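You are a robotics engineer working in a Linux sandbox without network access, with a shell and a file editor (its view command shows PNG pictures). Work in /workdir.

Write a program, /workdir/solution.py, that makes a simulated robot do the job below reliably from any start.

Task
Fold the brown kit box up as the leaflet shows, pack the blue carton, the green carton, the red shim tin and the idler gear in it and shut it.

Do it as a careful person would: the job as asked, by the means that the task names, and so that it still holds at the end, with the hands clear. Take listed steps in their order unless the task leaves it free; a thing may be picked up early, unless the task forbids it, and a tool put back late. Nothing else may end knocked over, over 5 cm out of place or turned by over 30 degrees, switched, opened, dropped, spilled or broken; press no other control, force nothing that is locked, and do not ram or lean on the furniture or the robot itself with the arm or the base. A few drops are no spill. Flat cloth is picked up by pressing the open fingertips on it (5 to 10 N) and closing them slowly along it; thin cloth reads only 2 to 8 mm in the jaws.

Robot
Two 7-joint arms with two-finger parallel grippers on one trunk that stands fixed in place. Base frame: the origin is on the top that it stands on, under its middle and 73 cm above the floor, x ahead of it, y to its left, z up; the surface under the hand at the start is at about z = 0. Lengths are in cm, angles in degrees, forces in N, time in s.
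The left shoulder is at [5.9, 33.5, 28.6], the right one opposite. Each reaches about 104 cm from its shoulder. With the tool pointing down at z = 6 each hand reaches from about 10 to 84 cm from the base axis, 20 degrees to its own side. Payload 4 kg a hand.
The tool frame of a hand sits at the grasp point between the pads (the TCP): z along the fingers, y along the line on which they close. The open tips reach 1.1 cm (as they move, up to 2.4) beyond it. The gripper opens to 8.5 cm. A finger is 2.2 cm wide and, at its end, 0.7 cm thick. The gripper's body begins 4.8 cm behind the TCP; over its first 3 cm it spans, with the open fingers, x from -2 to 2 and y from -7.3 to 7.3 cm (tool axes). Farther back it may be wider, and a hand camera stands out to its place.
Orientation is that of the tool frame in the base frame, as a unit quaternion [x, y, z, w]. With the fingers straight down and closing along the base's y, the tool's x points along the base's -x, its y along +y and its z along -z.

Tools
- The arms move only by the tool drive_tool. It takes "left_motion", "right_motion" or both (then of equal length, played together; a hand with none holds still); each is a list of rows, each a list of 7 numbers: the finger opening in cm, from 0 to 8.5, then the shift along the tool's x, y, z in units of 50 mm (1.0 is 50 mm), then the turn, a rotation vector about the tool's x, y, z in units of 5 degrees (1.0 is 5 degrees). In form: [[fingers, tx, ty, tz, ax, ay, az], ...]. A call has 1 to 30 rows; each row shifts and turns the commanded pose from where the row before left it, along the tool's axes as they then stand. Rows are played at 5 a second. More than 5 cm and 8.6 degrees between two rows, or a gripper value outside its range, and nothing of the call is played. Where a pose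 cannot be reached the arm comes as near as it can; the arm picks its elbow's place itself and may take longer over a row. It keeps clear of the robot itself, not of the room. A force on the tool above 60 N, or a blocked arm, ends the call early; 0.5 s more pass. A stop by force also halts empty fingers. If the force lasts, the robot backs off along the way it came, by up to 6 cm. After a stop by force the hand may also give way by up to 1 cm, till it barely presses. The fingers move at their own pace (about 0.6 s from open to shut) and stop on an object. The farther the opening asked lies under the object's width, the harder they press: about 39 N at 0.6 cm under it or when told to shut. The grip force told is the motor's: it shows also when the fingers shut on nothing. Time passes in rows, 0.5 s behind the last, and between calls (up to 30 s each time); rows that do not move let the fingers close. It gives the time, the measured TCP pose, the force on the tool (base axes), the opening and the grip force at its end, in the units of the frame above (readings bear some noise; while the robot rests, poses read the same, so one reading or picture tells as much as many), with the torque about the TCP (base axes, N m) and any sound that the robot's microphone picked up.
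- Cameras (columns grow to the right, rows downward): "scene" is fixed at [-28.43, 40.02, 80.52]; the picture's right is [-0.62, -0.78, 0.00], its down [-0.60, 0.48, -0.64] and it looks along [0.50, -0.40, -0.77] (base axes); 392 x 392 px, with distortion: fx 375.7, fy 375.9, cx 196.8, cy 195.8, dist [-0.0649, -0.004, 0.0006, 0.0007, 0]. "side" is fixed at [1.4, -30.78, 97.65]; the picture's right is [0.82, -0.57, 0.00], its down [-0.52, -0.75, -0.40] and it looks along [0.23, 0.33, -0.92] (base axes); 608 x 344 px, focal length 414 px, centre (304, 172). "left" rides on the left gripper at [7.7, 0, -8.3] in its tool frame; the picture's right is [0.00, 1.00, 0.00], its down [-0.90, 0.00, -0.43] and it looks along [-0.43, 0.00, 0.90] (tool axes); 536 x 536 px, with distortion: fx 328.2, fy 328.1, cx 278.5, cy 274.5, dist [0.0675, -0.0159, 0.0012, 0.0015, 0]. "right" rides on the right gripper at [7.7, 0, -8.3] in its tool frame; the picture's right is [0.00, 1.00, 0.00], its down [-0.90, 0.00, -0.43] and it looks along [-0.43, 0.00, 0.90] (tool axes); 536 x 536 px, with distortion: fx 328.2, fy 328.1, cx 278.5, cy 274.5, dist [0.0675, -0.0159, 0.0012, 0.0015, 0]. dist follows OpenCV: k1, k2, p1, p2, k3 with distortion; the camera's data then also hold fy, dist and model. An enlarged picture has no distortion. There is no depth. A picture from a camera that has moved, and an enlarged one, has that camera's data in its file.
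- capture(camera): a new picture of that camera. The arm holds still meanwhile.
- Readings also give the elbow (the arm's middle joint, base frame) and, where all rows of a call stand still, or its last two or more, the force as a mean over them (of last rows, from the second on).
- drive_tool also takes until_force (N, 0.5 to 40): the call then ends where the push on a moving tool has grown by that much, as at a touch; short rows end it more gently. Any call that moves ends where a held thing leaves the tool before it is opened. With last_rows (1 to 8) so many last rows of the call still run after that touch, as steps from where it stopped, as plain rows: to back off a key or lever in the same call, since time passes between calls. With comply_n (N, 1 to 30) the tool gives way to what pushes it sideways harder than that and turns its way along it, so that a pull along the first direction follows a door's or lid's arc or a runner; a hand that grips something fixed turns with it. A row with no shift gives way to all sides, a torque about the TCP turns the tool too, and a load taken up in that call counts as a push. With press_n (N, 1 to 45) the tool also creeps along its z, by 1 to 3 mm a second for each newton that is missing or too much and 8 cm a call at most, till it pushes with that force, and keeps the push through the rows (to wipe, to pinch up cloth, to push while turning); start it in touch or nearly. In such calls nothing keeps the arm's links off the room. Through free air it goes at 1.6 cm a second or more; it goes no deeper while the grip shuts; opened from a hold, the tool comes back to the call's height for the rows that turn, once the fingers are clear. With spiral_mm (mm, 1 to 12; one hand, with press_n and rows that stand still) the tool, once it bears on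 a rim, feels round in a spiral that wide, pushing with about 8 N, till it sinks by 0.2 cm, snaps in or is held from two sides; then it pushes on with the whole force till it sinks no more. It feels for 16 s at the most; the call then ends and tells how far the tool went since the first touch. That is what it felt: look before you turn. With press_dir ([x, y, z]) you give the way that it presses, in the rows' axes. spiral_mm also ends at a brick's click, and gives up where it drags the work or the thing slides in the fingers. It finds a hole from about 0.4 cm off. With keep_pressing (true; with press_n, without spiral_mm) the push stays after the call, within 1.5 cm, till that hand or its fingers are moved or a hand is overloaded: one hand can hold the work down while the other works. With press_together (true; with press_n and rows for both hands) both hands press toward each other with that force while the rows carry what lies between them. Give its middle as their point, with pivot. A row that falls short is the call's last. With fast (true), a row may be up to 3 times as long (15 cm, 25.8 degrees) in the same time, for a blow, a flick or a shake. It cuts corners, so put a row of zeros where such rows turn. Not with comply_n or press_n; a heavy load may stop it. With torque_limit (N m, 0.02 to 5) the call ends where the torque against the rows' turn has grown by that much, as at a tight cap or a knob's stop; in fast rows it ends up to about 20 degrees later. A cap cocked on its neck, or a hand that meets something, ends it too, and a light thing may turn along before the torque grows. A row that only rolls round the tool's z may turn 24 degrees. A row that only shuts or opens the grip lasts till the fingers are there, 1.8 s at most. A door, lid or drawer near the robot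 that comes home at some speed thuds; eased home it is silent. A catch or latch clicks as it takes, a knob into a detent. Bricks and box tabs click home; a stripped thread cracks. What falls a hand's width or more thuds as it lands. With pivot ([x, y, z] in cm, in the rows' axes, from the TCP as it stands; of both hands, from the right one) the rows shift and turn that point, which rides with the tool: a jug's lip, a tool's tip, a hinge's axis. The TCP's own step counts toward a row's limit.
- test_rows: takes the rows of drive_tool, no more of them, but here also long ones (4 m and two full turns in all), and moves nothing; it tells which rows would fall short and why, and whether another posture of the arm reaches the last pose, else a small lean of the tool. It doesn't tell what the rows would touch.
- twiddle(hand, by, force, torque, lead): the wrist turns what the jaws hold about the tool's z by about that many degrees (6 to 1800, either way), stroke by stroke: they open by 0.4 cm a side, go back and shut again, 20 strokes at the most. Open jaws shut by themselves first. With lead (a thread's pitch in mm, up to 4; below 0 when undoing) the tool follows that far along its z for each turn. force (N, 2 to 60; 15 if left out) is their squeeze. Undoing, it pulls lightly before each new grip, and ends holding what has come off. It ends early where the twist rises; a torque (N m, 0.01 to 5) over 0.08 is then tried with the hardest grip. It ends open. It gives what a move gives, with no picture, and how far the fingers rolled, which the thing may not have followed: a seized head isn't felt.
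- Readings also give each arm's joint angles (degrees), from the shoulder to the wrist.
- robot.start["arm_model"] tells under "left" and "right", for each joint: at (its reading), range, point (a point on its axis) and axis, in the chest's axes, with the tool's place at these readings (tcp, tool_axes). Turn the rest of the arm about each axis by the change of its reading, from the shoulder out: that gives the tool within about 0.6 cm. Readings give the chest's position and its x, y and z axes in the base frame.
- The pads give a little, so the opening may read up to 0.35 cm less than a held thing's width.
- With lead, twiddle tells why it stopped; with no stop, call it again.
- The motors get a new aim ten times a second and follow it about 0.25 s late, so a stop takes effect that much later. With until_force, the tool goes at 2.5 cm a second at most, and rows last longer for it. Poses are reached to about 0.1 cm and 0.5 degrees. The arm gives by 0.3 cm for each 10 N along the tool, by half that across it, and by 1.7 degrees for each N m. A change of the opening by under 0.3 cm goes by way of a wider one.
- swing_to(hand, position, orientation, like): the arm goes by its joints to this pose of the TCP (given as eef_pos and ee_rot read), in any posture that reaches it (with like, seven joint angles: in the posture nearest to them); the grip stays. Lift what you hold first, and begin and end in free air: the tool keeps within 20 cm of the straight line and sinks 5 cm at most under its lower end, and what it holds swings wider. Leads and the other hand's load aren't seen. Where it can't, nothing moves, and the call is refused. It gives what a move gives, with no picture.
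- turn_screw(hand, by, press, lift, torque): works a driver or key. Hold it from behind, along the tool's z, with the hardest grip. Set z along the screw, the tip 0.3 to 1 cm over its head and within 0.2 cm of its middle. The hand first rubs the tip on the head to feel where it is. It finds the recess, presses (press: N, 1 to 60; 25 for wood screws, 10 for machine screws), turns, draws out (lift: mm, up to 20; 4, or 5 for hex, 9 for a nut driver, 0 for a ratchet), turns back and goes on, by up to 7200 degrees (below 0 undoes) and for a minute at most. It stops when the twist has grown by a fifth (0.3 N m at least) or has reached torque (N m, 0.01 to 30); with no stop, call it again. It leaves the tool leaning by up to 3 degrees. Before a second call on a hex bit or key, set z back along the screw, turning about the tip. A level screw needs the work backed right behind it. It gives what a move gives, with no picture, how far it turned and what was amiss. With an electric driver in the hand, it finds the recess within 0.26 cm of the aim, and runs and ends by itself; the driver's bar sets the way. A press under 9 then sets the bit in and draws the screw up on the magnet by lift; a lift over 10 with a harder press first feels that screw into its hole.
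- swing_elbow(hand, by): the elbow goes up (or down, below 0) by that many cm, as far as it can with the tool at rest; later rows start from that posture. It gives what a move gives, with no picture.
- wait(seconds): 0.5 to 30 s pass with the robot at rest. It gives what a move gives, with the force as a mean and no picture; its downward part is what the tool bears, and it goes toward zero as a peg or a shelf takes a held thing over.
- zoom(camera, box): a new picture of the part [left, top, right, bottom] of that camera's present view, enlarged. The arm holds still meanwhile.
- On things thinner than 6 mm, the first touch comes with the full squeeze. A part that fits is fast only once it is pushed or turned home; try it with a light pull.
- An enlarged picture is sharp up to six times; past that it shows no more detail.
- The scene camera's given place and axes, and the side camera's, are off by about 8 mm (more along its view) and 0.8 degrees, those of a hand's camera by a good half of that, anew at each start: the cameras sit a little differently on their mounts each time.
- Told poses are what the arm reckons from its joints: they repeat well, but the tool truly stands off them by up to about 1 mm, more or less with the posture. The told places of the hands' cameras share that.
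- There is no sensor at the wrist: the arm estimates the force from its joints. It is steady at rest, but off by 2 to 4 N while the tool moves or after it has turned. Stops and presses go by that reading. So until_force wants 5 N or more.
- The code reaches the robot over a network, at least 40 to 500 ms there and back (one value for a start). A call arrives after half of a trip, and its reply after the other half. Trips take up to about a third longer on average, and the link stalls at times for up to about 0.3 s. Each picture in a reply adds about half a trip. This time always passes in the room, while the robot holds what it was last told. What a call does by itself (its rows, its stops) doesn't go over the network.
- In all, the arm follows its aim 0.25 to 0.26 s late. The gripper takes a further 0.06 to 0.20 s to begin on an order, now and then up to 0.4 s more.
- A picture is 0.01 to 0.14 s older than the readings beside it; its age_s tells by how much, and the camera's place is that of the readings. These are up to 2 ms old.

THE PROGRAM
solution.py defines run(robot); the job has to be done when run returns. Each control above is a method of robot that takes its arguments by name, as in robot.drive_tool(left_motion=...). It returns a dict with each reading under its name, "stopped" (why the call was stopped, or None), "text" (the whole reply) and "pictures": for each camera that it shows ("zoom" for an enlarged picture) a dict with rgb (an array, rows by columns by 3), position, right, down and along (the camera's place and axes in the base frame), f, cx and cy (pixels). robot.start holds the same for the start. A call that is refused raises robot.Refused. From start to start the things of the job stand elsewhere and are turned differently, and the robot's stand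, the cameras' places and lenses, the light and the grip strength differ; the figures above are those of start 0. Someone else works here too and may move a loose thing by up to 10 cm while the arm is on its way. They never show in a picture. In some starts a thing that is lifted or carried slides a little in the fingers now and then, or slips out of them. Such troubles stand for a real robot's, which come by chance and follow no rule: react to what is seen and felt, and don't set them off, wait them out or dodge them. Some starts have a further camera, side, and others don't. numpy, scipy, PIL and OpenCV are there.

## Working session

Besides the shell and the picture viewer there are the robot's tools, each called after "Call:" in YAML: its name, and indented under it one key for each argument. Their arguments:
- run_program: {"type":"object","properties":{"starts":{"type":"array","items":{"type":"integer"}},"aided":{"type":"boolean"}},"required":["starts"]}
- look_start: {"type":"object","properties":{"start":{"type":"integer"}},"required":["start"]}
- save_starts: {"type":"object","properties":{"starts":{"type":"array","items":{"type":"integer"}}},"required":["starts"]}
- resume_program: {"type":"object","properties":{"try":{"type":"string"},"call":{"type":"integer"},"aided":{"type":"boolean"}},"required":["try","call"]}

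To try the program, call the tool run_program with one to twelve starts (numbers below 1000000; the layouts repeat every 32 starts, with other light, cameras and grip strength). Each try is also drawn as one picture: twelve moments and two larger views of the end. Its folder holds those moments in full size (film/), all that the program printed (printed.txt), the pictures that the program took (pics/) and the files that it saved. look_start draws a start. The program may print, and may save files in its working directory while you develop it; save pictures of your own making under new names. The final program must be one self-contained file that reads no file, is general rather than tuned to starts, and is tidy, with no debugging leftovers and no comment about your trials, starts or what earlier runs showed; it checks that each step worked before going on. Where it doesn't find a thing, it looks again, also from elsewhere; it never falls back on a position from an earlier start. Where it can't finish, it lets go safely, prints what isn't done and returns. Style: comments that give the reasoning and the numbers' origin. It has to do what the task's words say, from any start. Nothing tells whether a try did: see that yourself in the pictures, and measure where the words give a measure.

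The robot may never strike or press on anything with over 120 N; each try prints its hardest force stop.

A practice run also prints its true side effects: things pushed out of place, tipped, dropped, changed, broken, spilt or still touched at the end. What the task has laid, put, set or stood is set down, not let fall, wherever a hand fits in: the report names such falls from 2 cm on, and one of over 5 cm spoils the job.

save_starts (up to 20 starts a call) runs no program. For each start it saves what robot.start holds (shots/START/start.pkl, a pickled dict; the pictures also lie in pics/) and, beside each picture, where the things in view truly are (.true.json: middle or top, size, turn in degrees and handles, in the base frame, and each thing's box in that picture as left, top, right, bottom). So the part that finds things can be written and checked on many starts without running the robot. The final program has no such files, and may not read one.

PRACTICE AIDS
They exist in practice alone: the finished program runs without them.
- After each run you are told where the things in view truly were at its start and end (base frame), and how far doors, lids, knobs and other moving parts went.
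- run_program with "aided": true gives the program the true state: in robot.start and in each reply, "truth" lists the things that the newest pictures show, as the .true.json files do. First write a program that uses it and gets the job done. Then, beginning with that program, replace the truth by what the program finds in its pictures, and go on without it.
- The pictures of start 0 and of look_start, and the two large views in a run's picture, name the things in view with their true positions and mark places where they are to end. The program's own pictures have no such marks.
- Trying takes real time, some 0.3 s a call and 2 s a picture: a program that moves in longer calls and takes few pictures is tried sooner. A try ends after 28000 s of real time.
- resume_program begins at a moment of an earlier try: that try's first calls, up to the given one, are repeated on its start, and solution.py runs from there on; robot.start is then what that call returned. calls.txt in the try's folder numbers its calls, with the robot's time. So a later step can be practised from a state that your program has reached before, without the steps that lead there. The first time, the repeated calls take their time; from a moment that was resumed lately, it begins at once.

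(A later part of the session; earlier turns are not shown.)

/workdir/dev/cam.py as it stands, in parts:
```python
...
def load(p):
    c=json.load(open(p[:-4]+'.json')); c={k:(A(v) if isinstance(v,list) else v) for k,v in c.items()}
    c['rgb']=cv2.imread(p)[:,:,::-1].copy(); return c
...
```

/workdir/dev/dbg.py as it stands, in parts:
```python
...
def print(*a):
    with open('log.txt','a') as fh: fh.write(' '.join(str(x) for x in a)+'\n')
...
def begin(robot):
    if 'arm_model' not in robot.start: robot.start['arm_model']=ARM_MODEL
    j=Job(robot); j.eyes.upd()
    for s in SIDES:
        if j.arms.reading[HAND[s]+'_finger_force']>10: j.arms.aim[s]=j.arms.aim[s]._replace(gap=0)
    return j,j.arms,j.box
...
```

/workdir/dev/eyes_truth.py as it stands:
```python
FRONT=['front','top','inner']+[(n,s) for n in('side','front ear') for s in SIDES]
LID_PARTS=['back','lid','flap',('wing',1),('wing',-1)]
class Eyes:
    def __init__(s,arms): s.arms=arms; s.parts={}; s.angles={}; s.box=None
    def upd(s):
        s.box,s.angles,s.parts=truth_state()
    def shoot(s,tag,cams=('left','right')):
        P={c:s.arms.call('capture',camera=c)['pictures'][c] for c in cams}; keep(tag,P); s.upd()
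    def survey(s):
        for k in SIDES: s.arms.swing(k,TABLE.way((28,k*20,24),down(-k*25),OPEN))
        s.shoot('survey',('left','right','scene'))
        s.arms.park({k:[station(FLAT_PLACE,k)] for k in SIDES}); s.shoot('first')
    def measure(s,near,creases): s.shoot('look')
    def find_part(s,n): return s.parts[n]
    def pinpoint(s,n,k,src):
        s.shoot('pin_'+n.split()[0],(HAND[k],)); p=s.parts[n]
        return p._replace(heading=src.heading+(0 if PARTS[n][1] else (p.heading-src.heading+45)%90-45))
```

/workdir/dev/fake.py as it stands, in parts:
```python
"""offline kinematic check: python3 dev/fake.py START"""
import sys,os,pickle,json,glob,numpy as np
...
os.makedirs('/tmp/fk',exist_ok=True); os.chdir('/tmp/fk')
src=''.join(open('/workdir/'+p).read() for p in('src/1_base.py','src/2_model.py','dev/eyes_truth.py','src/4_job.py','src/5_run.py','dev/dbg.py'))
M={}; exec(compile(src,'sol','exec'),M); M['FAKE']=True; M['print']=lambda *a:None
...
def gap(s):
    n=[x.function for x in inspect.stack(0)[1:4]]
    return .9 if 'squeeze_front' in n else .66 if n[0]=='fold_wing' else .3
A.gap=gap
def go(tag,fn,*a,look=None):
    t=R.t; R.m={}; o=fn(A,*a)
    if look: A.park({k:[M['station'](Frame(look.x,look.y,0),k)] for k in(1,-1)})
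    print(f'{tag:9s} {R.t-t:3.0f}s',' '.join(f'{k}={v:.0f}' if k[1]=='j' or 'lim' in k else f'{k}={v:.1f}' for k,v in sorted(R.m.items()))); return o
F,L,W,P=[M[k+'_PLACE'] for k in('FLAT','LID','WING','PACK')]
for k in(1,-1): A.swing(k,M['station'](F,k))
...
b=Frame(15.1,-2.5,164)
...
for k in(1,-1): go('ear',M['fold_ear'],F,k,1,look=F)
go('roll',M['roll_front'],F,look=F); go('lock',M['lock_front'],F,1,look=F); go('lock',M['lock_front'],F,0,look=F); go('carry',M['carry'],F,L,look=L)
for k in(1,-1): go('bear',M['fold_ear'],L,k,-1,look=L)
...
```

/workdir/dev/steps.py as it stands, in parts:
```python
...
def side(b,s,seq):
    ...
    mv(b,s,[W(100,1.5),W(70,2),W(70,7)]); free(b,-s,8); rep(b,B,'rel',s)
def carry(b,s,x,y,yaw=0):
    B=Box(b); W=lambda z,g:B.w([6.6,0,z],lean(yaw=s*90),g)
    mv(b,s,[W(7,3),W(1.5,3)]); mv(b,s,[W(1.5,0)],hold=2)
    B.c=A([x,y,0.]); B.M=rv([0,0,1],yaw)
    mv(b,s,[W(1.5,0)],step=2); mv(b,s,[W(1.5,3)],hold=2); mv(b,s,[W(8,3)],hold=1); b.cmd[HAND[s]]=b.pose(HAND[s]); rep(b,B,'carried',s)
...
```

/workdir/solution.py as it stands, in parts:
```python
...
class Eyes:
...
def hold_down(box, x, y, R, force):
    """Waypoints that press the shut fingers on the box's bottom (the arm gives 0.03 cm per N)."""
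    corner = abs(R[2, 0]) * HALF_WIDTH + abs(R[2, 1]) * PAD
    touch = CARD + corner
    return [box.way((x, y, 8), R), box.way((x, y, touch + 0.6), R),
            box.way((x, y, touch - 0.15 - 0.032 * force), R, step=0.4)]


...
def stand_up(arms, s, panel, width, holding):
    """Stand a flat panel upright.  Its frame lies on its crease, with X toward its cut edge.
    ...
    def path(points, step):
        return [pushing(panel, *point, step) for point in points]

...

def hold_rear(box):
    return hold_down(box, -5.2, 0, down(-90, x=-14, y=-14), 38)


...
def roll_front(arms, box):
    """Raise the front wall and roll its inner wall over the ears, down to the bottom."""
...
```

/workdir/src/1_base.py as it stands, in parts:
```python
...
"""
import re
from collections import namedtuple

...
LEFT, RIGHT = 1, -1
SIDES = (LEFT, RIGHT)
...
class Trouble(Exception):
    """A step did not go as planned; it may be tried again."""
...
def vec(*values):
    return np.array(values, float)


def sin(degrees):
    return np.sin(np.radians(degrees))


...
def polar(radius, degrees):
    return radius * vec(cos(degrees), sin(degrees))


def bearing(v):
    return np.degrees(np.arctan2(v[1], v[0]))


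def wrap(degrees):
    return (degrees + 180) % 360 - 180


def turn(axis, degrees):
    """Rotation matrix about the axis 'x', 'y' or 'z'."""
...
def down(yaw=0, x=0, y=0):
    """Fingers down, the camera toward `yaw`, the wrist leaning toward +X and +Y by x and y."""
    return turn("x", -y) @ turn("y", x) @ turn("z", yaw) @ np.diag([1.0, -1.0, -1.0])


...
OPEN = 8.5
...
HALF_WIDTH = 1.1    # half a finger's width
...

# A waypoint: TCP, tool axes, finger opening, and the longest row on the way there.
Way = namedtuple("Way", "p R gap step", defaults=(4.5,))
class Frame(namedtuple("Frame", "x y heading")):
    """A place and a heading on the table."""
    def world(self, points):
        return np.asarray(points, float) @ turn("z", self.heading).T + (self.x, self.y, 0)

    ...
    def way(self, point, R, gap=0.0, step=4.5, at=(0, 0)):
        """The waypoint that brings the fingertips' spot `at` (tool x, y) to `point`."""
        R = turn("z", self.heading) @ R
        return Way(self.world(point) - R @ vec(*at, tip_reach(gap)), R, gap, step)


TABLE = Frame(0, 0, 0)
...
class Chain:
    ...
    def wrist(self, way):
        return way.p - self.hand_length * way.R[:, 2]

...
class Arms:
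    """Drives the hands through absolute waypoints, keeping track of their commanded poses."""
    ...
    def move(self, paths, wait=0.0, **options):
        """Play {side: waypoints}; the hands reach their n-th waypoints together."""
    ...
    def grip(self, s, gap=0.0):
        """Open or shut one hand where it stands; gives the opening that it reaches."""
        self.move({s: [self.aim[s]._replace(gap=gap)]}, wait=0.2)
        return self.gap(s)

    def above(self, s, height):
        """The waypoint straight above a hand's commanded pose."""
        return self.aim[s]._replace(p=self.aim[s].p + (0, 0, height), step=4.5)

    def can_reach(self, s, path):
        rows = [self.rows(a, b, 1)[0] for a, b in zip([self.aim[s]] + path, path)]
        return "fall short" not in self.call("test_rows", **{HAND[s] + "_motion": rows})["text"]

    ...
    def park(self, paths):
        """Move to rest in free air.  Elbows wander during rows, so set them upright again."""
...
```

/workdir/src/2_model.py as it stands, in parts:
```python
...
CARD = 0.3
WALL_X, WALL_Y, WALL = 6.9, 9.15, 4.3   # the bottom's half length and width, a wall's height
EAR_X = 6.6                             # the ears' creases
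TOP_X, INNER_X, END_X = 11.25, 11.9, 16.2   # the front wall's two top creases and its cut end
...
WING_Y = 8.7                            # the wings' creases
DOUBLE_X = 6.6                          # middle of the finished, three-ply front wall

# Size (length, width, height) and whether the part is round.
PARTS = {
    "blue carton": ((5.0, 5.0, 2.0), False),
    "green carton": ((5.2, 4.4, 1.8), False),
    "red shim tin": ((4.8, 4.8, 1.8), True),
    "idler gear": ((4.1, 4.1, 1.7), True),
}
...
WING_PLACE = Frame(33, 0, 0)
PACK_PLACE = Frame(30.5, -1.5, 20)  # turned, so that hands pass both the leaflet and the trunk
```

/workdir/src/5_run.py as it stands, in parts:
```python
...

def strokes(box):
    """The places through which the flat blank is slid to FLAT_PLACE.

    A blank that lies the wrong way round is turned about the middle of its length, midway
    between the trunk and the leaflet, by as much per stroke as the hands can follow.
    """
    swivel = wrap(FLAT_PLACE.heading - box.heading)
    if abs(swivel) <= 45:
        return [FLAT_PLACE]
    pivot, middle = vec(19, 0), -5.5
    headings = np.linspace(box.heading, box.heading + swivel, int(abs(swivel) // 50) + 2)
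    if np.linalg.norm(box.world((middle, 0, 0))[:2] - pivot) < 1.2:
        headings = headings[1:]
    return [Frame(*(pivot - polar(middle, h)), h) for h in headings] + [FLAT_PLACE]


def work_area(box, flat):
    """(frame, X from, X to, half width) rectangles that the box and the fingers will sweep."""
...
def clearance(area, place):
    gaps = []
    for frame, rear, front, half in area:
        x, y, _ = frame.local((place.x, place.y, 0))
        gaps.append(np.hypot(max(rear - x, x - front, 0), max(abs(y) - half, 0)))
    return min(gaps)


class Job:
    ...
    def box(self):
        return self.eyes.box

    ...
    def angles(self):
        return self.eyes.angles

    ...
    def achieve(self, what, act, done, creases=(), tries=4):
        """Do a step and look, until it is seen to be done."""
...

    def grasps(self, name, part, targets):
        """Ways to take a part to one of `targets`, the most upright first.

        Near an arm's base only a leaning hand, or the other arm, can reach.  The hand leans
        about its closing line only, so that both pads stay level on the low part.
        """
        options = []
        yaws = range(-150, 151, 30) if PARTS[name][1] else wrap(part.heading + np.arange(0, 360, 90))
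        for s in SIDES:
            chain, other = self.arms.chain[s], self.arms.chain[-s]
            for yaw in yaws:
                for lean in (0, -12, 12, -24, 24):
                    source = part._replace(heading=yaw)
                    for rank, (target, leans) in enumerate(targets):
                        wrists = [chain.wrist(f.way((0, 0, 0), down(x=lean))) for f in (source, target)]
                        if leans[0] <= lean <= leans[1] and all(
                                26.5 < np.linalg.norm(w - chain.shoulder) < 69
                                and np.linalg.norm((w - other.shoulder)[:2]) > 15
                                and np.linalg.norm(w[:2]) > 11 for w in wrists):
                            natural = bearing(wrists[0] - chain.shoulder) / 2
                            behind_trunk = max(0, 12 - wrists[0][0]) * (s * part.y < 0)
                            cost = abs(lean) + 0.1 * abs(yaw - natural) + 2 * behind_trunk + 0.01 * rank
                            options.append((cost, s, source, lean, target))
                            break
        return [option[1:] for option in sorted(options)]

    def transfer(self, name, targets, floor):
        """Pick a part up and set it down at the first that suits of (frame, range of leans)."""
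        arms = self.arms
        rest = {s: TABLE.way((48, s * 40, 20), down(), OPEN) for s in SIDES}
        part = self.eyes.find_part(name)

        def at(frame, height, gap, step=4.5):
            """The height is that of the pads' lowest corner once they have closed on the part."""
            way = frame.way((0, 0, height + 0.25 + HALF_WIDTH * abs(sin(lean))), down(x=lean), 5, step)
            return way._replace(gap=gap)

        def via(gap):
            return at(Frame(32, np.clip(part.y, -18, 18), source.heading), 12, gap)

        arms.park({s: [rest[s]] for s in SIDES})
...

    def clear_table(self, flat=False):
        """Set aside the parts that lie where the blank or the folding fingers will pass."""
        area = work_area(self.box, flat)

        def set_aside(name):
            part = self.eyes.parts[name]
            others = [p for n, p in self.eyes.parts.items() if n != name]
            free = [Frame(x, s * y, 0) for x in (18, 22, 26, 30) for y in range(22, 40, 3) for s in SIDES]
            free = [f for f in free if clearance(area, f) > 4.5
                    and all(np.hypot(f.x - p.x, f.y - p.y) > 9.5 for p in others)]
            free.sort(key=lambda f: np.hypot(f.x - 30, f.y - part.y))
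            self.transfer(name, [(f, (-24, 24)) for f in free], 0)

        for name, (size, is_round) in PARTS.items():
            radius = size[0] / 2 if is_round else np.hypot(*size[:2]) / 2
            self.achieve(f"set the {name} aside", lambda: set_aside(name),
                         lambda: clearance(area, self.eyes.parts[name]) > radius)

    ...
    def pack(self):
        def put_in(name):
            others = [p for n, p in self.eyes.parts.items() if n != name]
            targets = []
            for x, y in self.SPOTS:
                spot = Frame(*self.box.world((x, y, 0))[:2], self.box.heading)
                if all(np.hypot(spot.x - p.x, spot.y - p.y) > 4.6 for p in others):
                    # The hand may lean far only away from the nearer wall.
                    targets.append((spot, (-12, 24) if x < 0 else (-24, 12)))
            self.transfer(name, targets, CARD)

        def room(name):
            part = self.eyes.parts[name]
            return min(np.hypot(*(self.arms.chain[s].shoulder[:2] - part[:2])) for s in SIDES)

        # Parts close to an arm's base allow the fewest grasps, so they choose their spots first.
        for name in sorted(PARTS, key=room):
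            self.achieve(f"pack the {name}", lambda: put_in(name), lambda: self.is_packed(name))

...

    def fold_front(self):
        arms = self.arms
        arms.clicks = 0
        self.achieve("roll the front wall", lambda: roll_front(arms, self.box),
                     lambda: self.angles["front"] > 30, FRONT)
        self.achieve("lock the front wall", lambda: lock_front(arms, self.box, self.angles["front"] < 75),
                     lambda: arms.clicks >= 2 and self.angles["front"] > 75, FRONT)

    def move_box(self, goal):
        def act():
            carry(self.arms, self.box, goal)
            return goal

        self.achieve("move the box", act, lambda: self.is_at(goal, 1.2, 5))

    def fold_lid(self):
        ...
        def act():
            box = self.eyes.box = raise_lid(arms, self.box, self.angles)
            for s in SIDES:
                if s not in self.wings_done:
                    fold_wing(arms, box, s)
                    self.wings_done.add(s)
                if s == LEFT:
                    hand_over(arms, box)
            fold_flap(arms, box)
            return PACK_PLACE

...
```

Call:
resume_program:
  try: "047_start21"
  call: 50
  aided: true

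```text
start 21: the program ran to its end; ended at 142 s after 17 calls; force stops 0; side effects: kit box is still touched; picture: runs/049_start21/film.png
truly, at the start (base frame, cm): brown kit box middle [18.8, -0.8, 0.2], turned 73.0 degrees; blue carton middle [31.4, -21.3, 1.0], turned -91.0 degrees; brown kit box inside top [18.6, -0.7, 0.3], turned 73.0 degrees; green carton middle [26.8, -28.9, 0.9], turned -34.0 degrees; red shim tin middle [29.7, 21.4, 0.9], turned -155.0 degrees; idler gear middle [22.7, 30.9, 0.9], turned 160.0 degrees; brown kit box right front ear middle [31.0, 7.2, 0.2], turned to -0.0 degrees (shut 90.0, open 0.0); brown kit box inner wall middle [32.2, -5.0, 0.2], turned to 0.0 degrees (shut 90.0, open 0.0); brown kit box left front ear middle [24.3, -14.3, 0.2], turned to -0.0 degrees (shut 90.0, open 0.0); brown kit box wall top middle [29.8, -4.2, 0.2], turned to -0.0 degrees (shut 90.0, open 0.0); brown kit box front wall middle [27.5, -3.5, 0.2], turned to -0.0 degrees (shut 90.0, open 0.0); brown kit box right side middle [22.2, 10.0, 0.2], turned to 0.0 degrees (shut 90.0, open 0.0); brown kit box left side middle [15.4, -11.6, 0.2], turned to 0.0 degrees (shut 90.0, open 0.0)
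truly, at the end (base frame, cm): brown kit box middle [22.8, 0.0, 0.1], turned 87.0 degrees; blue carton middle [31.4, -21.3, 1.0], turned -91.0 degrees; brown kit box inside top [22.7, 0.0, 0.3], turned 87.0 degrees; green carton middle [26.8, -28.9, 0.9], turned -34.0 degrees; red shim tin middle [29.7, 21.4, 0.9], turned -155.0 degrees; idler gear middle [22.7, 30.9, 0.9], turned 160.0 degrees; brown kit box inner wall middle [29.0, -0.3, 2.5], turned to 98.5 degrees (shut 90.0, open 0.0); brown kit box wall top middle [29.4, -0.3, 4.5], turned to 80.5 degrees (shut 90.0, open 0.0); brown kit box front wall middle [29.8, -0.3, 2.3], turned to 89.4 degrees (shut 90.0, open 0.0); brown kit box back wall middle [13.8, 0.4, 0.1], turned to 0.3 degrees (shut 90.0, open 0.0); brown kit box left front ear middle [29.1, -6.7, 2.3], turned to 89.6 degrees (shut 90.0, open 0.0); brown kit box right front ear middle [29.7, 6.1, 2.3], turned to 89.6 degrees (shut 90.0, open 0.0); brown kit box left side middle [22.4, -9.2, 2.3], turned to 90.0 degrees (shut 90.0, open 0.0); brown kit box right side middle [23.2, 9.1, 2.3], turned to 90.0 degrees (shut 90.0, open 0.0); brown kit box left back ear middle [13.8, -10.2, 2.3], turned to -34.6 degrees (shut 90.0, open 0.0); brown kit box right back ear middle [14.7, 10.9, 2.3], turned to -33.8 degrees (shut 90.0, open 0.0)
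truly, parts that move: brown kit box right front ear turns from 90 (shut) to 0 (open) degrees: -0 at the start, -0 to 93 on the way, 89.6 at the end; brown kit box inner wall turns from 90 (shut) to 0 (open) degrees: 0 at the start, 0 to 108.3 on the way, 98.5 at the end; brown kit box left front ear turns from 90 (shut) to 0 (open) degrees: -0 at the start, -0 to 92.5 on the way, 89.6 at the end; brown kit box wall top turns from 90 (shut) to 0 (open) degrees: -0 at the start, -0 to 97.6 on the way, 80.5 at the end; brown kit box front wall turns from 90 (shut) to 0 (open) degrees: -0 at the start, -0 to 90.7 on the way, 89.4 at the end; brown kit box right side turns from 90 (shut) to 0 (open) degrees: 0 at the start, 0 to 90.3 on the way, 90 at the end; brown kit box left side turns from 90 (shut) to 0 (open) degrees: 0 at the start, 0 to 90.2 on the way, 90 at the end; brown kit box right back ear turns from 90 (shut) to 0 (open) degrees: -33.9 at the start, -33.9 to -33.8 on the way, -33.8 at the end
```

```bash
cd /workdir && ./lga 170
```

```text
00:36:09
== 049_start21
(3.6, 1.6) [3.95,1.67] [4.9,2.3,5.5] [0,-4,37] 22.0 [88,96.7,45.9,90.2,90.2,89.5,89.5] 
(3.3, 0.9) [3.66,0.96] [3.5,1.8,3.8] [0,-4,37] 22.0 [88,96.3,46.4,90.2,90.2,89.5,89.5] 
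(4.0, 0.8) [3.95,0.69] [0.1,1.9,0.8] [0,-4,36] 22.1 [88.2,96.6,53,90.2,90.1,89.5,89.5] 
(4.4, 0.8) [4.41,0.71] [0.5,2.5,0.1] [0,-4,37] 22.1 [88.5,96.9,59.7,90.2,90.1,89.5,89.5] 
(4.8, 0.9) [4.55,0.8] [-2.8,2,2.1] [1,-4,36] 22.1 [88.5,96.9,60.9,90.2,90.1,89.5,89.5] 
(5.2, 1.05) [4.6,0.89] [-8.2,2.5,1.9] [1,-5,36] 22.2 [88.5,96.5,61.4,90.2,90.1,89.5,89.5] 
(5.6, 1.2) [4.68,1.01] [-9.2,2.3,2.1] [4,-5,35] 22.4 [88.5,96.1,62,90.2,90.1,89.5,89.5] 
(6, 1.3) [4.78,1.1] [-12.3,1.6,2.5] [6,-5,35] 22.5 [88.5,95.4,63,90.2,90.1,89.5,89.5] 
(6.4, 1.4) [4.8,1.16] [-14.4,2.8,1.3] [9,-5,36] 22.7 [88.5,94.2,64.7,90.1,90.1,89.5,89.5] 
(6.8, 1.5) [5.19,1.39] [-14.2,2.6,4.5] [11,-4,36] 22.8 [88.3,85.2,78.4,90.1,90,89.5,89.5] 
(7.2, 1.55) [5.32,1.38] [-16.8,2,3.4] [11,-4,36] 22.9 [88.4,80.1,86.5,90.1,90,89.5,89.5] 
(7.6, 1.6) [5.59,1.4] [-17.3,1,3.3] [12,-4,35] 22.9 [88.8,74.2,96.4,90,90,89.5,89.5] 
(8, 1.6) [5.98,1.47] [-17.1,1.7,5] [14,-4,35] 23.0 [89.7,69.8,108.3,90,90,89.6,89.6] 
   NOTE 14 heard: click, click
(7.6, 1) [6.08,1.29] [-12.1,2.9,12.2] [14,-4,35] 23.0 [89.5,80.4,100.1,90,90,89.5,89.5] click, click
(7, 0.7) [6.07,0.89] [-3.3,2.4,8.4] [14,-4,35] 23.0 [89.6,80.5,100,90,90,89.6,89.6] 
(5.5, 0.9) [5.11,0.96] [5.4,2.7,3.5] [12,-3,34] 22.9 [89.4,80.5,98.5,90,90,89.6,89.6] 
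(5, 1) [4.62,1.05] [5.4,2.9,3.3] [11,-3,33] 22.8 [89.4,80.5,98.5,90,90,89.6,89.6] 
#17 t142 end [22.8,0,-3] front=89 top=80 inner=98 s+=90 fe+=90 be+=-34 s-=90 fe-=90 be-=-35
wall 71
```

```bash
cd /workdir && python3 - <<'E'
s=open('src/4_job.py').read()
a=s.index('def hold_rear'); b=s.index('def carry')
new='''def roll_front(arms, box, angles):
    """Raise the front wall, roll its inner wall over the ears and set the tabs in their slots."""
    def tip(point, edge, step=0.7):
        return box.way((point[0], 0, point[1]), down(), step=step, at=(edge * HALF_WIDTH, 0))

    def on_inner_wall(wall, hook):
        """A spot on the inner wall's back, for the front wall's angle and the hook's own."""
        top = (WALL_X, CARD / 2) + polar(TOP_X - WALL_X, wall)
        top += polar(INNER_X - TOP_X, wall + min(hook - 12, 90))
        return top + polar(3.2, wall + hook) + polar(CARD / 2, wall + hook - 90)

    holding = hold_down(box, -5.2, 0, down(-90, x=-14, y=-14), 38)
    wall, hook = angles["front"], max(angles["top"] + angles["inner"], 80)
    if wall < 25:
        stand_up(arms, LEFT, Frame(*box.world((TOP_X, 0, 0))[:2], box.heading), END_X - TOP_X, holding)
    else:
        outside = on_inner_wall(wall, hook) + (1.5, 1)
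        arms.move({LEFT: [tip(outside + (0, 5), -1, 4.5), tip(outside, -1, 2)], RIGHT: holding})
    # The top creases give first and make a hook, which, pushed from behind, takes the
    # wall up and passes over the ears.
    arms.move({LEFT: [tip(on_inner_wall(a, hook + (90 - a) / 8), -1) for a in (10, 30, 50, 70, 85, 90) if a > wall]})
    # Rolling the hook down also draws the ears and the sides square.
    arms.move({LEFT: [tip(on_inner_wall(90, a), 1) for a in np.linspace(hook + 8, 135, 4)]
               + [tip((3.8, 1.5), 1, 0.4), tip((3.9, 0.8), 1, 0.4)]})
    # The tabs now scrape over the bottom.  They jam unless the push is low, slow and rising;
    # it takes about 22 N, so an aim 2 cm beyond the wall.  A rub downward clicks them home.
    push = ((4.4, 0.8), (6.8, 1.5), (8.3, 1.65), (8.4, 1.65), (8.5, 1.65), (8, 0.9), (7, 0.75))
    arms.move({LEFT: [tip(point, 1, 0.08) for point in push]})
    arms.move({LEFT: [tip((5, 1.1), 1), tip((5, 8), 1, 4.5)], RIGHT: [arms.aim[RIGHT], arms.above(RIGHT, 8)]})


def pinch_front(arms, box, s, y=0.0, lean=0.0):
    """Take the box by its three-ply front wall."""
    arms.move({s: [box.way((DOUBLE_X, y, z), down(s * 90, y=lean), 5) for z in (9, 1.3)]})
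    if not 2 * CARD < arms.grip(s) < 4 * CARD:
        raise Trouble("the front wall is not rolled over the ears")


def lock_front(arms, box):
    """Squeeze the front wall, which brings the tabs over their slots, and press them home."""
    def over(z, gap, step=4.5):
        return box.way((DOUBLE_X, 0, z), down(90), gap, step)

    pinch_front(arms, box, LEFT)
    arms.grip(LEFT, 3)
    # The wall's top is 4.65 high; aiming 1 cm lower presses with some 30 N.
    arms.move({LEFT: [over(6.5, 3), over(6.5, 0), over(5.3, 0), over(3.6, 0, 0.3), over(3.6, 0), over(8, 0)]})


'''
open('src/4_job.py','w').write(s[:a]+new+s[b:])
s=open('src/5_run.py').read()
a=s.index('    def fold_front'); b=s.index('    def move_box')
s=s[:a]+'''    def fold_front(self):
        def act():
            if self.angles["front"] < 75:
                roll_front(self.arms, self.box, self.angles)
            else:
                lock_front(self.arms, self.box)

        self.arms.clicks = 0
        self.achieve("fold and lock the front wall", act,
                     lambda: self.arms.clicks >= 2 and self.angles["front"] > 75, FRONT, tries=5)

'''+s[b:]
open('src/5_run.py','w').write(s)
s=open('dev/fake.py').read().replace("go('roll',M['roll_front'],F,look=F); go('lock',M['lock_front'],F,1,look=F); go('lock',M['lock_front'],F,0,look=F)","go('roll',M['roll_front'],F,dict(front=0,top=0,inner=0),look=F)").replace("'squeeze_front' in n","'pinch_front' in n"); open('dev/fake.py','w').write(s)
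E
sed -i '/^TAB_X/d' src/2_model.py
python3 - <<'E'
import json,glob
for s in range(32):
    T={}
    for f in glob.glob(f'/workdir/shots/{s}/pics/*.true.json'):
        j=json.load(open(f))
        for t in (j if isinstance(j,list) else j.get('things',j)): T[t['name']]=t
    print(s,' '.join(f"{n[:1]}({T[n]['centre'][0]:.0f},{T[n]['centre'][1]:.0f})" for n in ('blue carton','green carton','red shim tin','idler gear') if n in T),'box',[round(x) for x in T['brown kit box']['centre'][:2]],round(T['brown kit box']['yaw']-90),[n for n in T if 'kit' not in n and n not in ('blue carton','green carton','red shim tin','idler gear')], len(glob.glob(f'/workdir/shots/{s}/pics/*side.png')))
E
```

```text
0 b(6,24) g(18,19) r(20,-21) i(30,-24) box [15, -2] -196 ['leaflet'] 1
1 b(32,-22) g(21,-35) r(33,23) i(24,24) box [23, 0] -7 [] 1
2 b(4,-17) g(31,-24) r(27,32) i(33,23) box [22, 1] -34 [] 1
3 b(18,28) g(32,19) r(17,-28) i(23,-15) box [16, 1] -178 ['leaflet'] 1
4 b(8,-20) g(21,-27) r(16,25) i(32,32) box [17, 4] -36 [] 1
5 b(26,-20) g(20,-34) r(30,26) i(19,24) box [22, 3] -5 [] 1
6 b(26,-24) g(16,-19) r(19,40) i(16,24) box [21, 7] 27 [] 1
7 b(35,-20) g(24,-30) r(29,23) i(20,20) box [19, -1] -3 [] 1
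8 b(18,-19) g(28,-22) r(16,32) i(14,21) box [22, 2] 21 [] 1
9 b(37,-13) g(26,-25) r(25,35) i(21,22) box [26, 4] 13 [] 1
10 b(31,-18) g(11,-23) r(33,20) i(24,21) box [24, 2] -2 [] 1
11 b(31,-28) g(9,-15) r(28,22) i(0,20) box [26, 3] -8 [] 1
12 b(35,-24) g(23,-31) r(22,17) i(16,26) box [22, -7] 29 [] 1
13 b(29,-22) g(11,-19) r(32,29) i(24,25) box [24, 5] 19 [] 1
14 b(26,-18) g(18,-28) r(36,22) i(27,23) box [21, 4] 2 [] 1
15 b(0,-19) g(19,-16) r(28,26) i(15,36) box [22, 4] 8 [] 1
16 b(29,-37) g(0,-22) r(4,22) i(14,16) box [21, -3] 2 [] 1
17 b(25,24) g(17,32) r(19,-23) i(27,-16) box [14, 7] -183 ['leaflet', 'door lever'] 1
18 b(26,-28) g(18,-20) r(20,29) i(35,27) box [18, 3] 13 [] 1
19 b(34,-23) g(9,-24) r(22,35) i(21,23) box [21, -2] -32 [] 1
20 b(6,-18) g(18,-28) r(21,23) i(36,32) box [22, 5] 28 [] 1
21 b(31,-21) g(27,-29) r(30,21) i(23,31) box [19, -1] -17 [] 1
22 b(33,-19) g(20,-21) r(32,26) i(12,25) box [24, 2] 6 [] 1
23 b(27,-30) g(15,-29) r(27,23) i(10,23) box [18, 0] 23 [] 1
24 b(31,-21) g(13,-25) r(35,23) i(31,32) box [20, 4] 32 [] 1
25 b(26,-30) g(-0,-24) r(18,18) i(8,15) box [21, -5] -8 [] 1
26 b(28,-29) g(25,-18) r(20,34) i(29,20) box [24, 1] -6 [] 1
27 b(12,-24) g(31,-31) r(10,18) i(29,17) box [26, -4] -18 [] 1
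28 b(1,-17) g(13,-23) r(20,21) i(24,30) box [24, -1] -34 [] 1
29 b(26,-26) g(18,-19) r(34,27) i(31,36) box [22, 0] 5 [] 1
30 b(26,-24) g(15,-27) r(19,22) i(31,20) box [22, -3] 4 [] 1
31 b(18,-17) g(8,-23) r(29,35) i(22,24) box [26, 4] 2 [] 1
```

View /workdir/runs/043_start16/film.png

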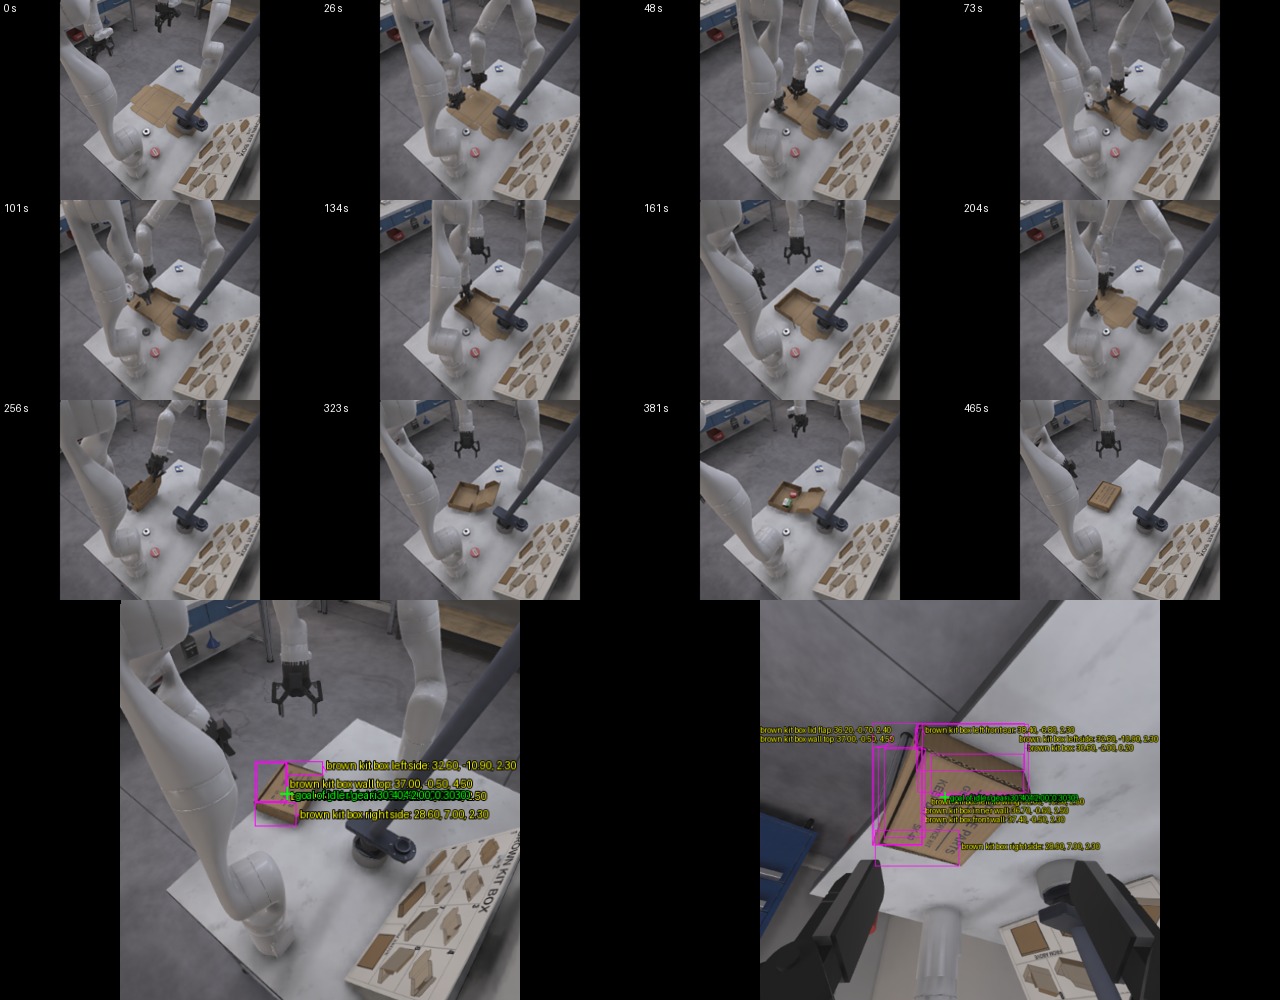

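```bash
cd /workdir && cat > dev/kv.py <<'E'
import sys,pickle,cv2,numpy as np,glob
def load(f):
    Q,T=pickle.load(open(f,'rb'))
    for p in Q.values(): p['rgb']=cv2.imdecode(p['rgb'],1)
    return Q,T
def mont(ims,cols,w,out='/workdir/v/a.png'):
    ims=[cv2.resize(i,(w,w*i.shape[0]//i.shape[1]),interpolation=cv2.INTER_AREA) for i in ims]; h=max(i.shape[0] for i in ims)
    M=np.zeros((-(-len(ims)//cols)*h,cols*w,3),np.uint8)
    for k,i in enumerate(ims): M[k//cols*h:k//cols*h+i.shape[0],k%cols*w:k%cols*w+w]=i if i.ndim==3 else i[...,None]
    cv2.imwrite(out,M[...,::-1])
if __name__=='__main__':
    ims=[]
    for f in sys.argv[3:]: ims+=[p['rgb'] for p in load(f)[0].values()]
    mont(ims,int(sys.argv[1]),int(sys.argv[2]))
E
d=runs/043_start16; python3 dev/kv.py 4 400 $d/k01* $d/k02* $d/k07* $d/k15* $d/k17* $d/k22*; python3 -c "
import sys; sys.path.insert(0,'dev'); from kv import *
Q,T=load('runs/043_start16/k01_survey.pkl'); print({k:v for k,v in Q['left'].items() if k!='rgb'})"
```

```text
{'position': array([35.03, 16.75, 33.33]), 'right': array([-0.4246, -0.9054, -0.0037]), 'down': array([-0.8176,  0.3817,  0.4311]), 'along': array([-0.3889,  0.186 , -0.9024]), 'f': 328.2, 'cx': 278.5, 'cy': 274.5, 'fy': 328.1, 'dist': array([ 0.0675, -0.0159,  0.0012,  0.0015,  0.    ]), 'model': 'radial', 'age_s': 0.029}
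```

View /workdir/v/a.png

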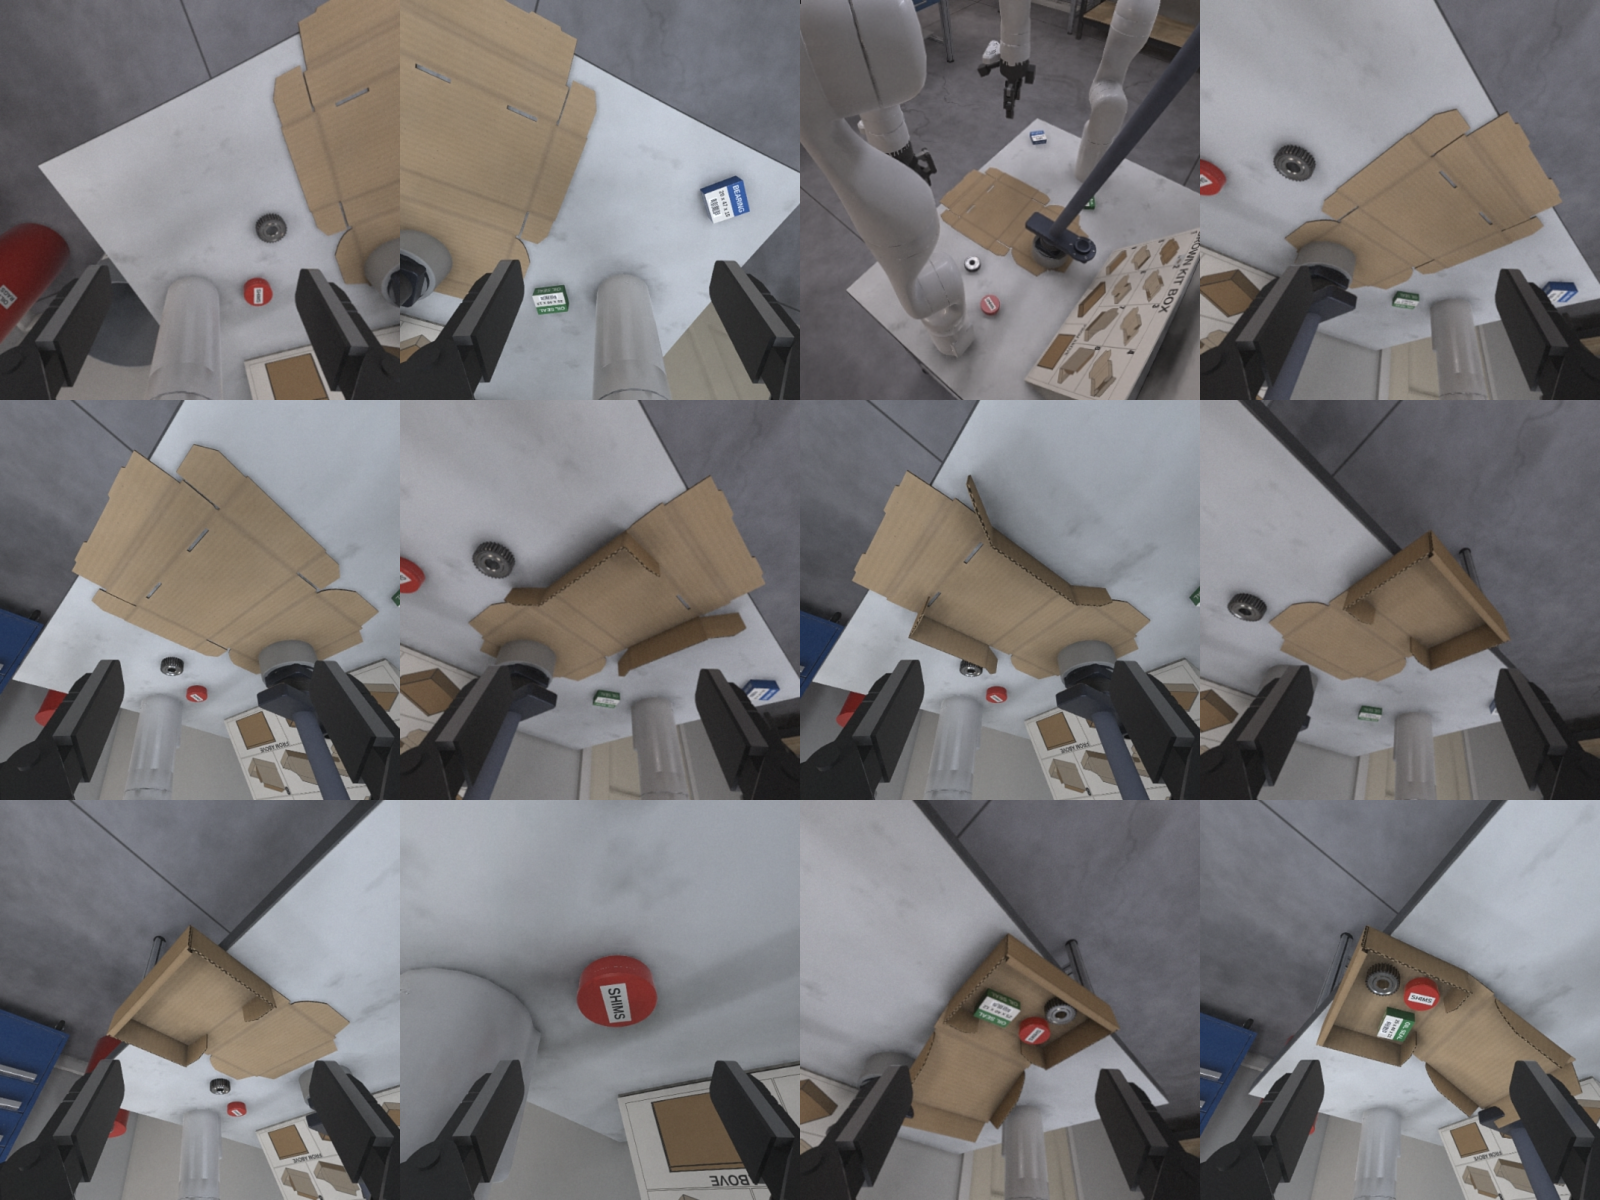

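```bash
cd /workdir && python3 - <<'E'
s=open('src/2_model.py').read()
a=s.index('# Size (length')
s=s[:a]+'''
def mirrored(*half):
    return [*half, *((x, -y) for x, y in reversed(half))]


# Each panel: its parent, its crease's distance from the middle, the bearing in which it
# lies beyond that crease, and its outline on the flat blank.
PANELS = {
    "bottom": (None, 0, 0, mirrored((WALL_X, WALL_Y), (-WALL_X, WALL_Y))),
    "front": ("bottom", WALL_X, 0, mirrored((TOP_X, 9.25), (WALL_X, 9.25))),
    "top": ("front", TOP_X, 0, mirrored((INNER_X, 8.95), (TOP_X, 8.95))),
    "inner": ("top", INNER_X, 0, mirrored((END_X, 8.65), (INNER_X, 8.95))),
    "back": ("bottom", WALL_X, 180, mirrored((-WALL_X, 9.2), (-11.2, 9.2))),
    "lid": ("back", 11.2, 180, mirrored((-11.2, 8.75), (-24, 8.75))),
    "flap": ("lid", 24, 180, mirrored((-24, 8.4), (-26.2, 8.3), (-27.4, 7.4))),
}
for side in SIDES:
    PANELS.update({(name, side): (*hinge, [(x, side * y) for x, y in outline]) for name, *hinge, outline in (
        ("side", "bottom", WALL_Y, side * 90, [(6.65, WALL_Y), (6.65, 13.45), (-6.65, 13.45), (-6.65, WALL_Y)]),
        ("front ear", ("side", side), EAR_X, 0, [(6.6, 9.5), (12.2, 9.5), (12.2, 12.3), (10.2, 13.3), (6.6, 13.3)]),
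        ("back ear", ("side", side), EAR_X, 180, [(-6.6, 9.5), (-11.7, 9.5), (-11.7, 12.3), (-9.7, 13.3), (-6.6, 13.3)]),
        ("wing", "lid", WING_Y, side * 90, [(-11.9, WING_Y), (-13.4, 11), (-15.8, 12.15), (-22.1, 12.15), (-23.4, WING_Y)]),
    )})

FRONT = ["front", "top", "inner"]
LID_PARTS = ["back", "lid", "flap", ("wing", LEFT), ("wing", RIGHT)]


def slabs(box, angles):
    """Each panel's corners on the table, as [outer face, inner face], for the creases' angles."""
    placed, corners = {None: (turn("z", box.heading), vec(box.x, box.y, CARD / 2))}, {}
    for name, (parent, distance, toward, outline) in PANELS.items():
        R, shift = placed[parent]
        fold = turn("z", toward) @ turn("y", -angles.get(name, 0)) @ turn("z", -toward)
        crease = vec(*polar(distance, toward), 0)
        R, shift = placed[name] = R @ fold, shift + R @ (crease - fold @ crease)
        corners[name] = np.array([[(x, y, z) for x, y in outline] for z in (-CARD / 2, CARD / 2)]) @ R.T + shift
    return corners


'''+s[a:]
s=s.replace("PACK_PLACE = Frame(30.5, -1.5, 20)  #","PACK_PLACE = Frame(30.5, 0, 0)      # the open lid hangs over none of the parts\nSHUT_PLACE = Frame(30.5, -1.5, 20)  #")
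open('src/2_model.py','w').write(s)
s=open('src/4_job.py').read().replace('PACK_PLACE','SHUT_PLACE'); open('src/4_job.py','w').write(s)
s=open('dev/fake.py').read().replace("'WING','PACK'","'WING','SHUT'"); open('dev/fake.py','w').write(s)
s=open('dev/eyes_truth.py').read(); s=s[s.index('class Eyes'):]
s=s.replace("    def find_part(s,n): return s.parts[n]","    def find_part(s,n): s.shoot('rest'); return s.parts[n]")
s=s.replace("        return p._replace(heading","        if np.hypot(p.x-src.x,p.y-src.y)>2: raise Trouble('moved')\n        return p._replace(heading")
open('dev/eyes_truth.py','w').write(s)

s=open('src/1_base.py').read()
s=s.replace('''# A waypoint: TCP''','''def hand_room(way, points):
    """The least distance of the points from the open fingers, their links, and the body with its camera."""
    low = np.array([(-1.1, -5.1, -1.5), (-2, -7.3, -8), (-5.4, -4, -30)])
    high = np.array([(1.1, 5.1, 2.1), (2, 7.3, -1.5), (10, 4, -6.3)])
    local = ((points - way.p) @ way.R)[:, None]
    return np.linalg.norm(local - np.clip(local, low, high), axis=2).min()


# A waypoint: TCP''')
open('src/1_base.py','w').write(s)

s=open('src/5_run.py').read()
a=s.index('    def grasps'); b=s.index('    def clear_table')
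s=s[:a]+'''    def grasps(self, name, part, targets):
        """Ways to take a part to one of `targets` without brushing the box, the most upright first.

        Near an arm's base only a leaning hand, or the other arm, can reach.  The hand leans
        about its closing line only, so that both pads stay level on the low part.
        """
        edges = [np.linspace(face, np.roll(face, 1, 0), 8).reshape(-1, 3)
                 for _, face in slabs(self.box, self.angles).values()]
        card = np.concatenate(edges)
        yaws = range(-150, 151, 15) if PARTS[name][1] else wrap(part.heading + np.arange(0, 360, 90))
        options = []
        for s, yaw, lean in itertools.product(SIDES, yaws, (0, -12, 12, -24, 24)):
            chain, other = self.arms.chain[s], self.arms.chain[-s]
            source = part._replace(heading=yaw)
            for target, (least, most) in targets:
                wrists = [chain.wrist(grasping(f, lean, 0)) for f in (source, target)]
                if least <= lean <= most and all(
                        25.5 < np.linalg.norm(w - chain.shoulder) < 69
                        and np.linalg.norm((w - other.shoulder)[:2]) > 17
                        and np.linalg.norm(w[:2]) > 11 for w in wrists):
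                    break
            else:
                continue
            if min(hand_room(grasping(source, lean, height), card) for height in (0, 4, 8, 12)) > 0.5:
                natural = bearing(wrists[0] - chain.shoulder) / 2
                crossing = (s * part.y < 0) * (20 + 2 * max(0, 14 - wrists[0][0]))
                options.append((abs(lean) + 0.1 * abs(yaw - natural) + crossing, s, source, lean, target))
        return [option[1:] for option in sorted(options)]

    def plan_transfer(self, name, part, targets):
        for s, source, lean, target in self.grasps(name, part, targets)[:30]:
            there = [grasping(midway(source), lean, CRUISE), grasping(source, lean, CRUISE), grasping(source, lean, 0)]
            on = [grasping(target, lean, height) for height in (CRUISE, 0, CRUISE)]
            if self.arms.can_reach(s, there + there[-2::-1] + on):
                return s, source, lean, target
        raise Trouble(f"the {name} is out of reach")

    def transfer(self, name, targets, floor):
        """Pick a part up and set it down at the first that suits of (frame, range of leans)."""
        arms = self.arms
        arms.park({s: [resting(s)] for s in SIDES})
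        s, source, lean, target = self.plan_transfer(name, self.eyes.find_part(name), targets)

        def at(frame, height, gap, step=4.5):
            return grasping(frame, lean, height)._replace(gap=gap, step=step)

        arms.move({s: [at(midway(source), CRUISE, OPEN), at(source, CRUISE, OPEN), at(source, 5, OPEN)]}, wait=0.2)
        # A last look from right above: the part may have been moved meanwhile.
        source = self.eyes.pinpoint(name, s, source)
        arms.move({s: [at(source, 3, 7.5), at(source, 2.3, 7.5)]})
        arms.move({s: [at(source, 0, 7.5, 0.5)]}, until_force=12)
        size = PARTS[name][0]
        width = arms.grip(s)
        if not size[1] - 0.6 < width < size[0] + 0.4:
            raise Trouble(f"the {name} is not squarely in the fingers")
        arms.move({s: [at(source, 5, 0, 2.5), at(source, CRUISE, 0), at(midway(source), CRUISE, 0),
                       at(target, CRUISE, 0), at(target, floor + 1.8, 0, 3)]})
        if arms.gap(s) < width - 1:
            raise Trouble(f"the {name} slipped out")
        # The part may have slid down in the fingers, so feel for the ground.
        arms.move({s: [at(target, floor, 0, 0.4)]}, until_force=8)
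        arms.grip(s, width + 1.1)
        arms.move({s: [arms.above(s, CRUISE)]})
        self.eyes.parts[name] = target

'''+s[b:]
s=s.replace('''def strokes(box):''','''def resting(s):
    """Where a hand is out of the other one's way and sees its own side of the table."""
    return TABLE.way((46, s * 42, 20), down(s * 20), OPEN)


CRUISE = 15.5   # a height for travel, above the open lid


def grasping(part, lean, height):
    """The hand round a part, with the pads' lowest corner this high once they have closed on it."""
    return part.way((0, 0, height + 0.25 + HALF_WIDTH * abs(sin(lean))), down(x=lean), 5)


def midway(part):
    """A place on the way to a part that keeps the hand well ahead of the trunk and the shoulders."""
    return Frame(32, np.clip(part.y, -18, 18), part.heading)


def strokes(box):''')
s=s.replace("        # Parts close to an arm's base allow","        self.move_box(PACK_PLACE)\n        # Parts close to an arm's base allow")
open('src/5_run.py','w').write(s)
s=open('src/1_base.py').read().replace('import re\n','import itertools\nimport re\n'); open('src/1_base.py','w').write(s)
import json,glob
L={}
for s in range(32):
    T={}
    for f in glob.glob(f'/workdir/shots/{s}/pics/*.true.json'):
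        j=json.load(open(f))
        for t in (j if isinstance(j,list) else j.get('things',j)): T[t['name']]=t
    L[s]={n:(*T[n]['centre'][:2],T[n]['yaw']-90*(n[1]=='r' and n[0]=='b')) for n in ('blue carton','green carton','red shim tin','idler gear','brown kit box')}
open('dev/layouts.py','w').write('LAYOUTS='+repr(L)+'\n')
E
cat > dev/x.py <<'E'
def experiment(robot):
    j,arms,box=begin(robot); j.eyes.survey(); arms.park({s:[resting(s)] for s in SIDES}); j.eyes.shoot('rest')
    Arms.call=_call; cr=arms.can_reach; N=[0]
    def cr2(*a): N[0]+=1; return cr(*a)
    arms.can_reach=cr2
    j.eyes.box=PACK_PLACE; j.eyes.angles={**{k:90 for k in PANELS},'bottom':0,'back':40,'lid':0,'flap':45}
    T=[(Frame(PACK_PLACE.x+x,y,0),(-12,24) if x<0 else (-24,12)) for x,y in Job.SPOTS]
    for k,L in LAYOUTS.items():
        o=[]
        for n in PARTS:
            p=Frame(*L[n]); N[0]=0; b=Frame(*L['brown kit box']); sz,rd=PARTS[n]
            mv='*' if clearance(work_area(b._replace(heading=wrap(b.heading)),1),p)<(sz[0]/2 if rd else np.hypot(*sz[:2])/2) else ''
            try: s,src,lean,t=j.plan_transfer(n,p,T); r=f"{'X' if s*p.y<0 else ''}{src.heading:.0f}/{lean}"
            except Trouble: r='NONE'
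            if N[0]!=1 or r[0] in 'XN' or mv or abs(src.heading)>100: o.append(f"{n[0]}{mv}({p.x:.0f},{p.y:.0f}){r}#{N[0]}")
        if o: print(k,*o)
E
./mk truth "dev/layouts.py dev/x.py"
```

```text
(no output)
```

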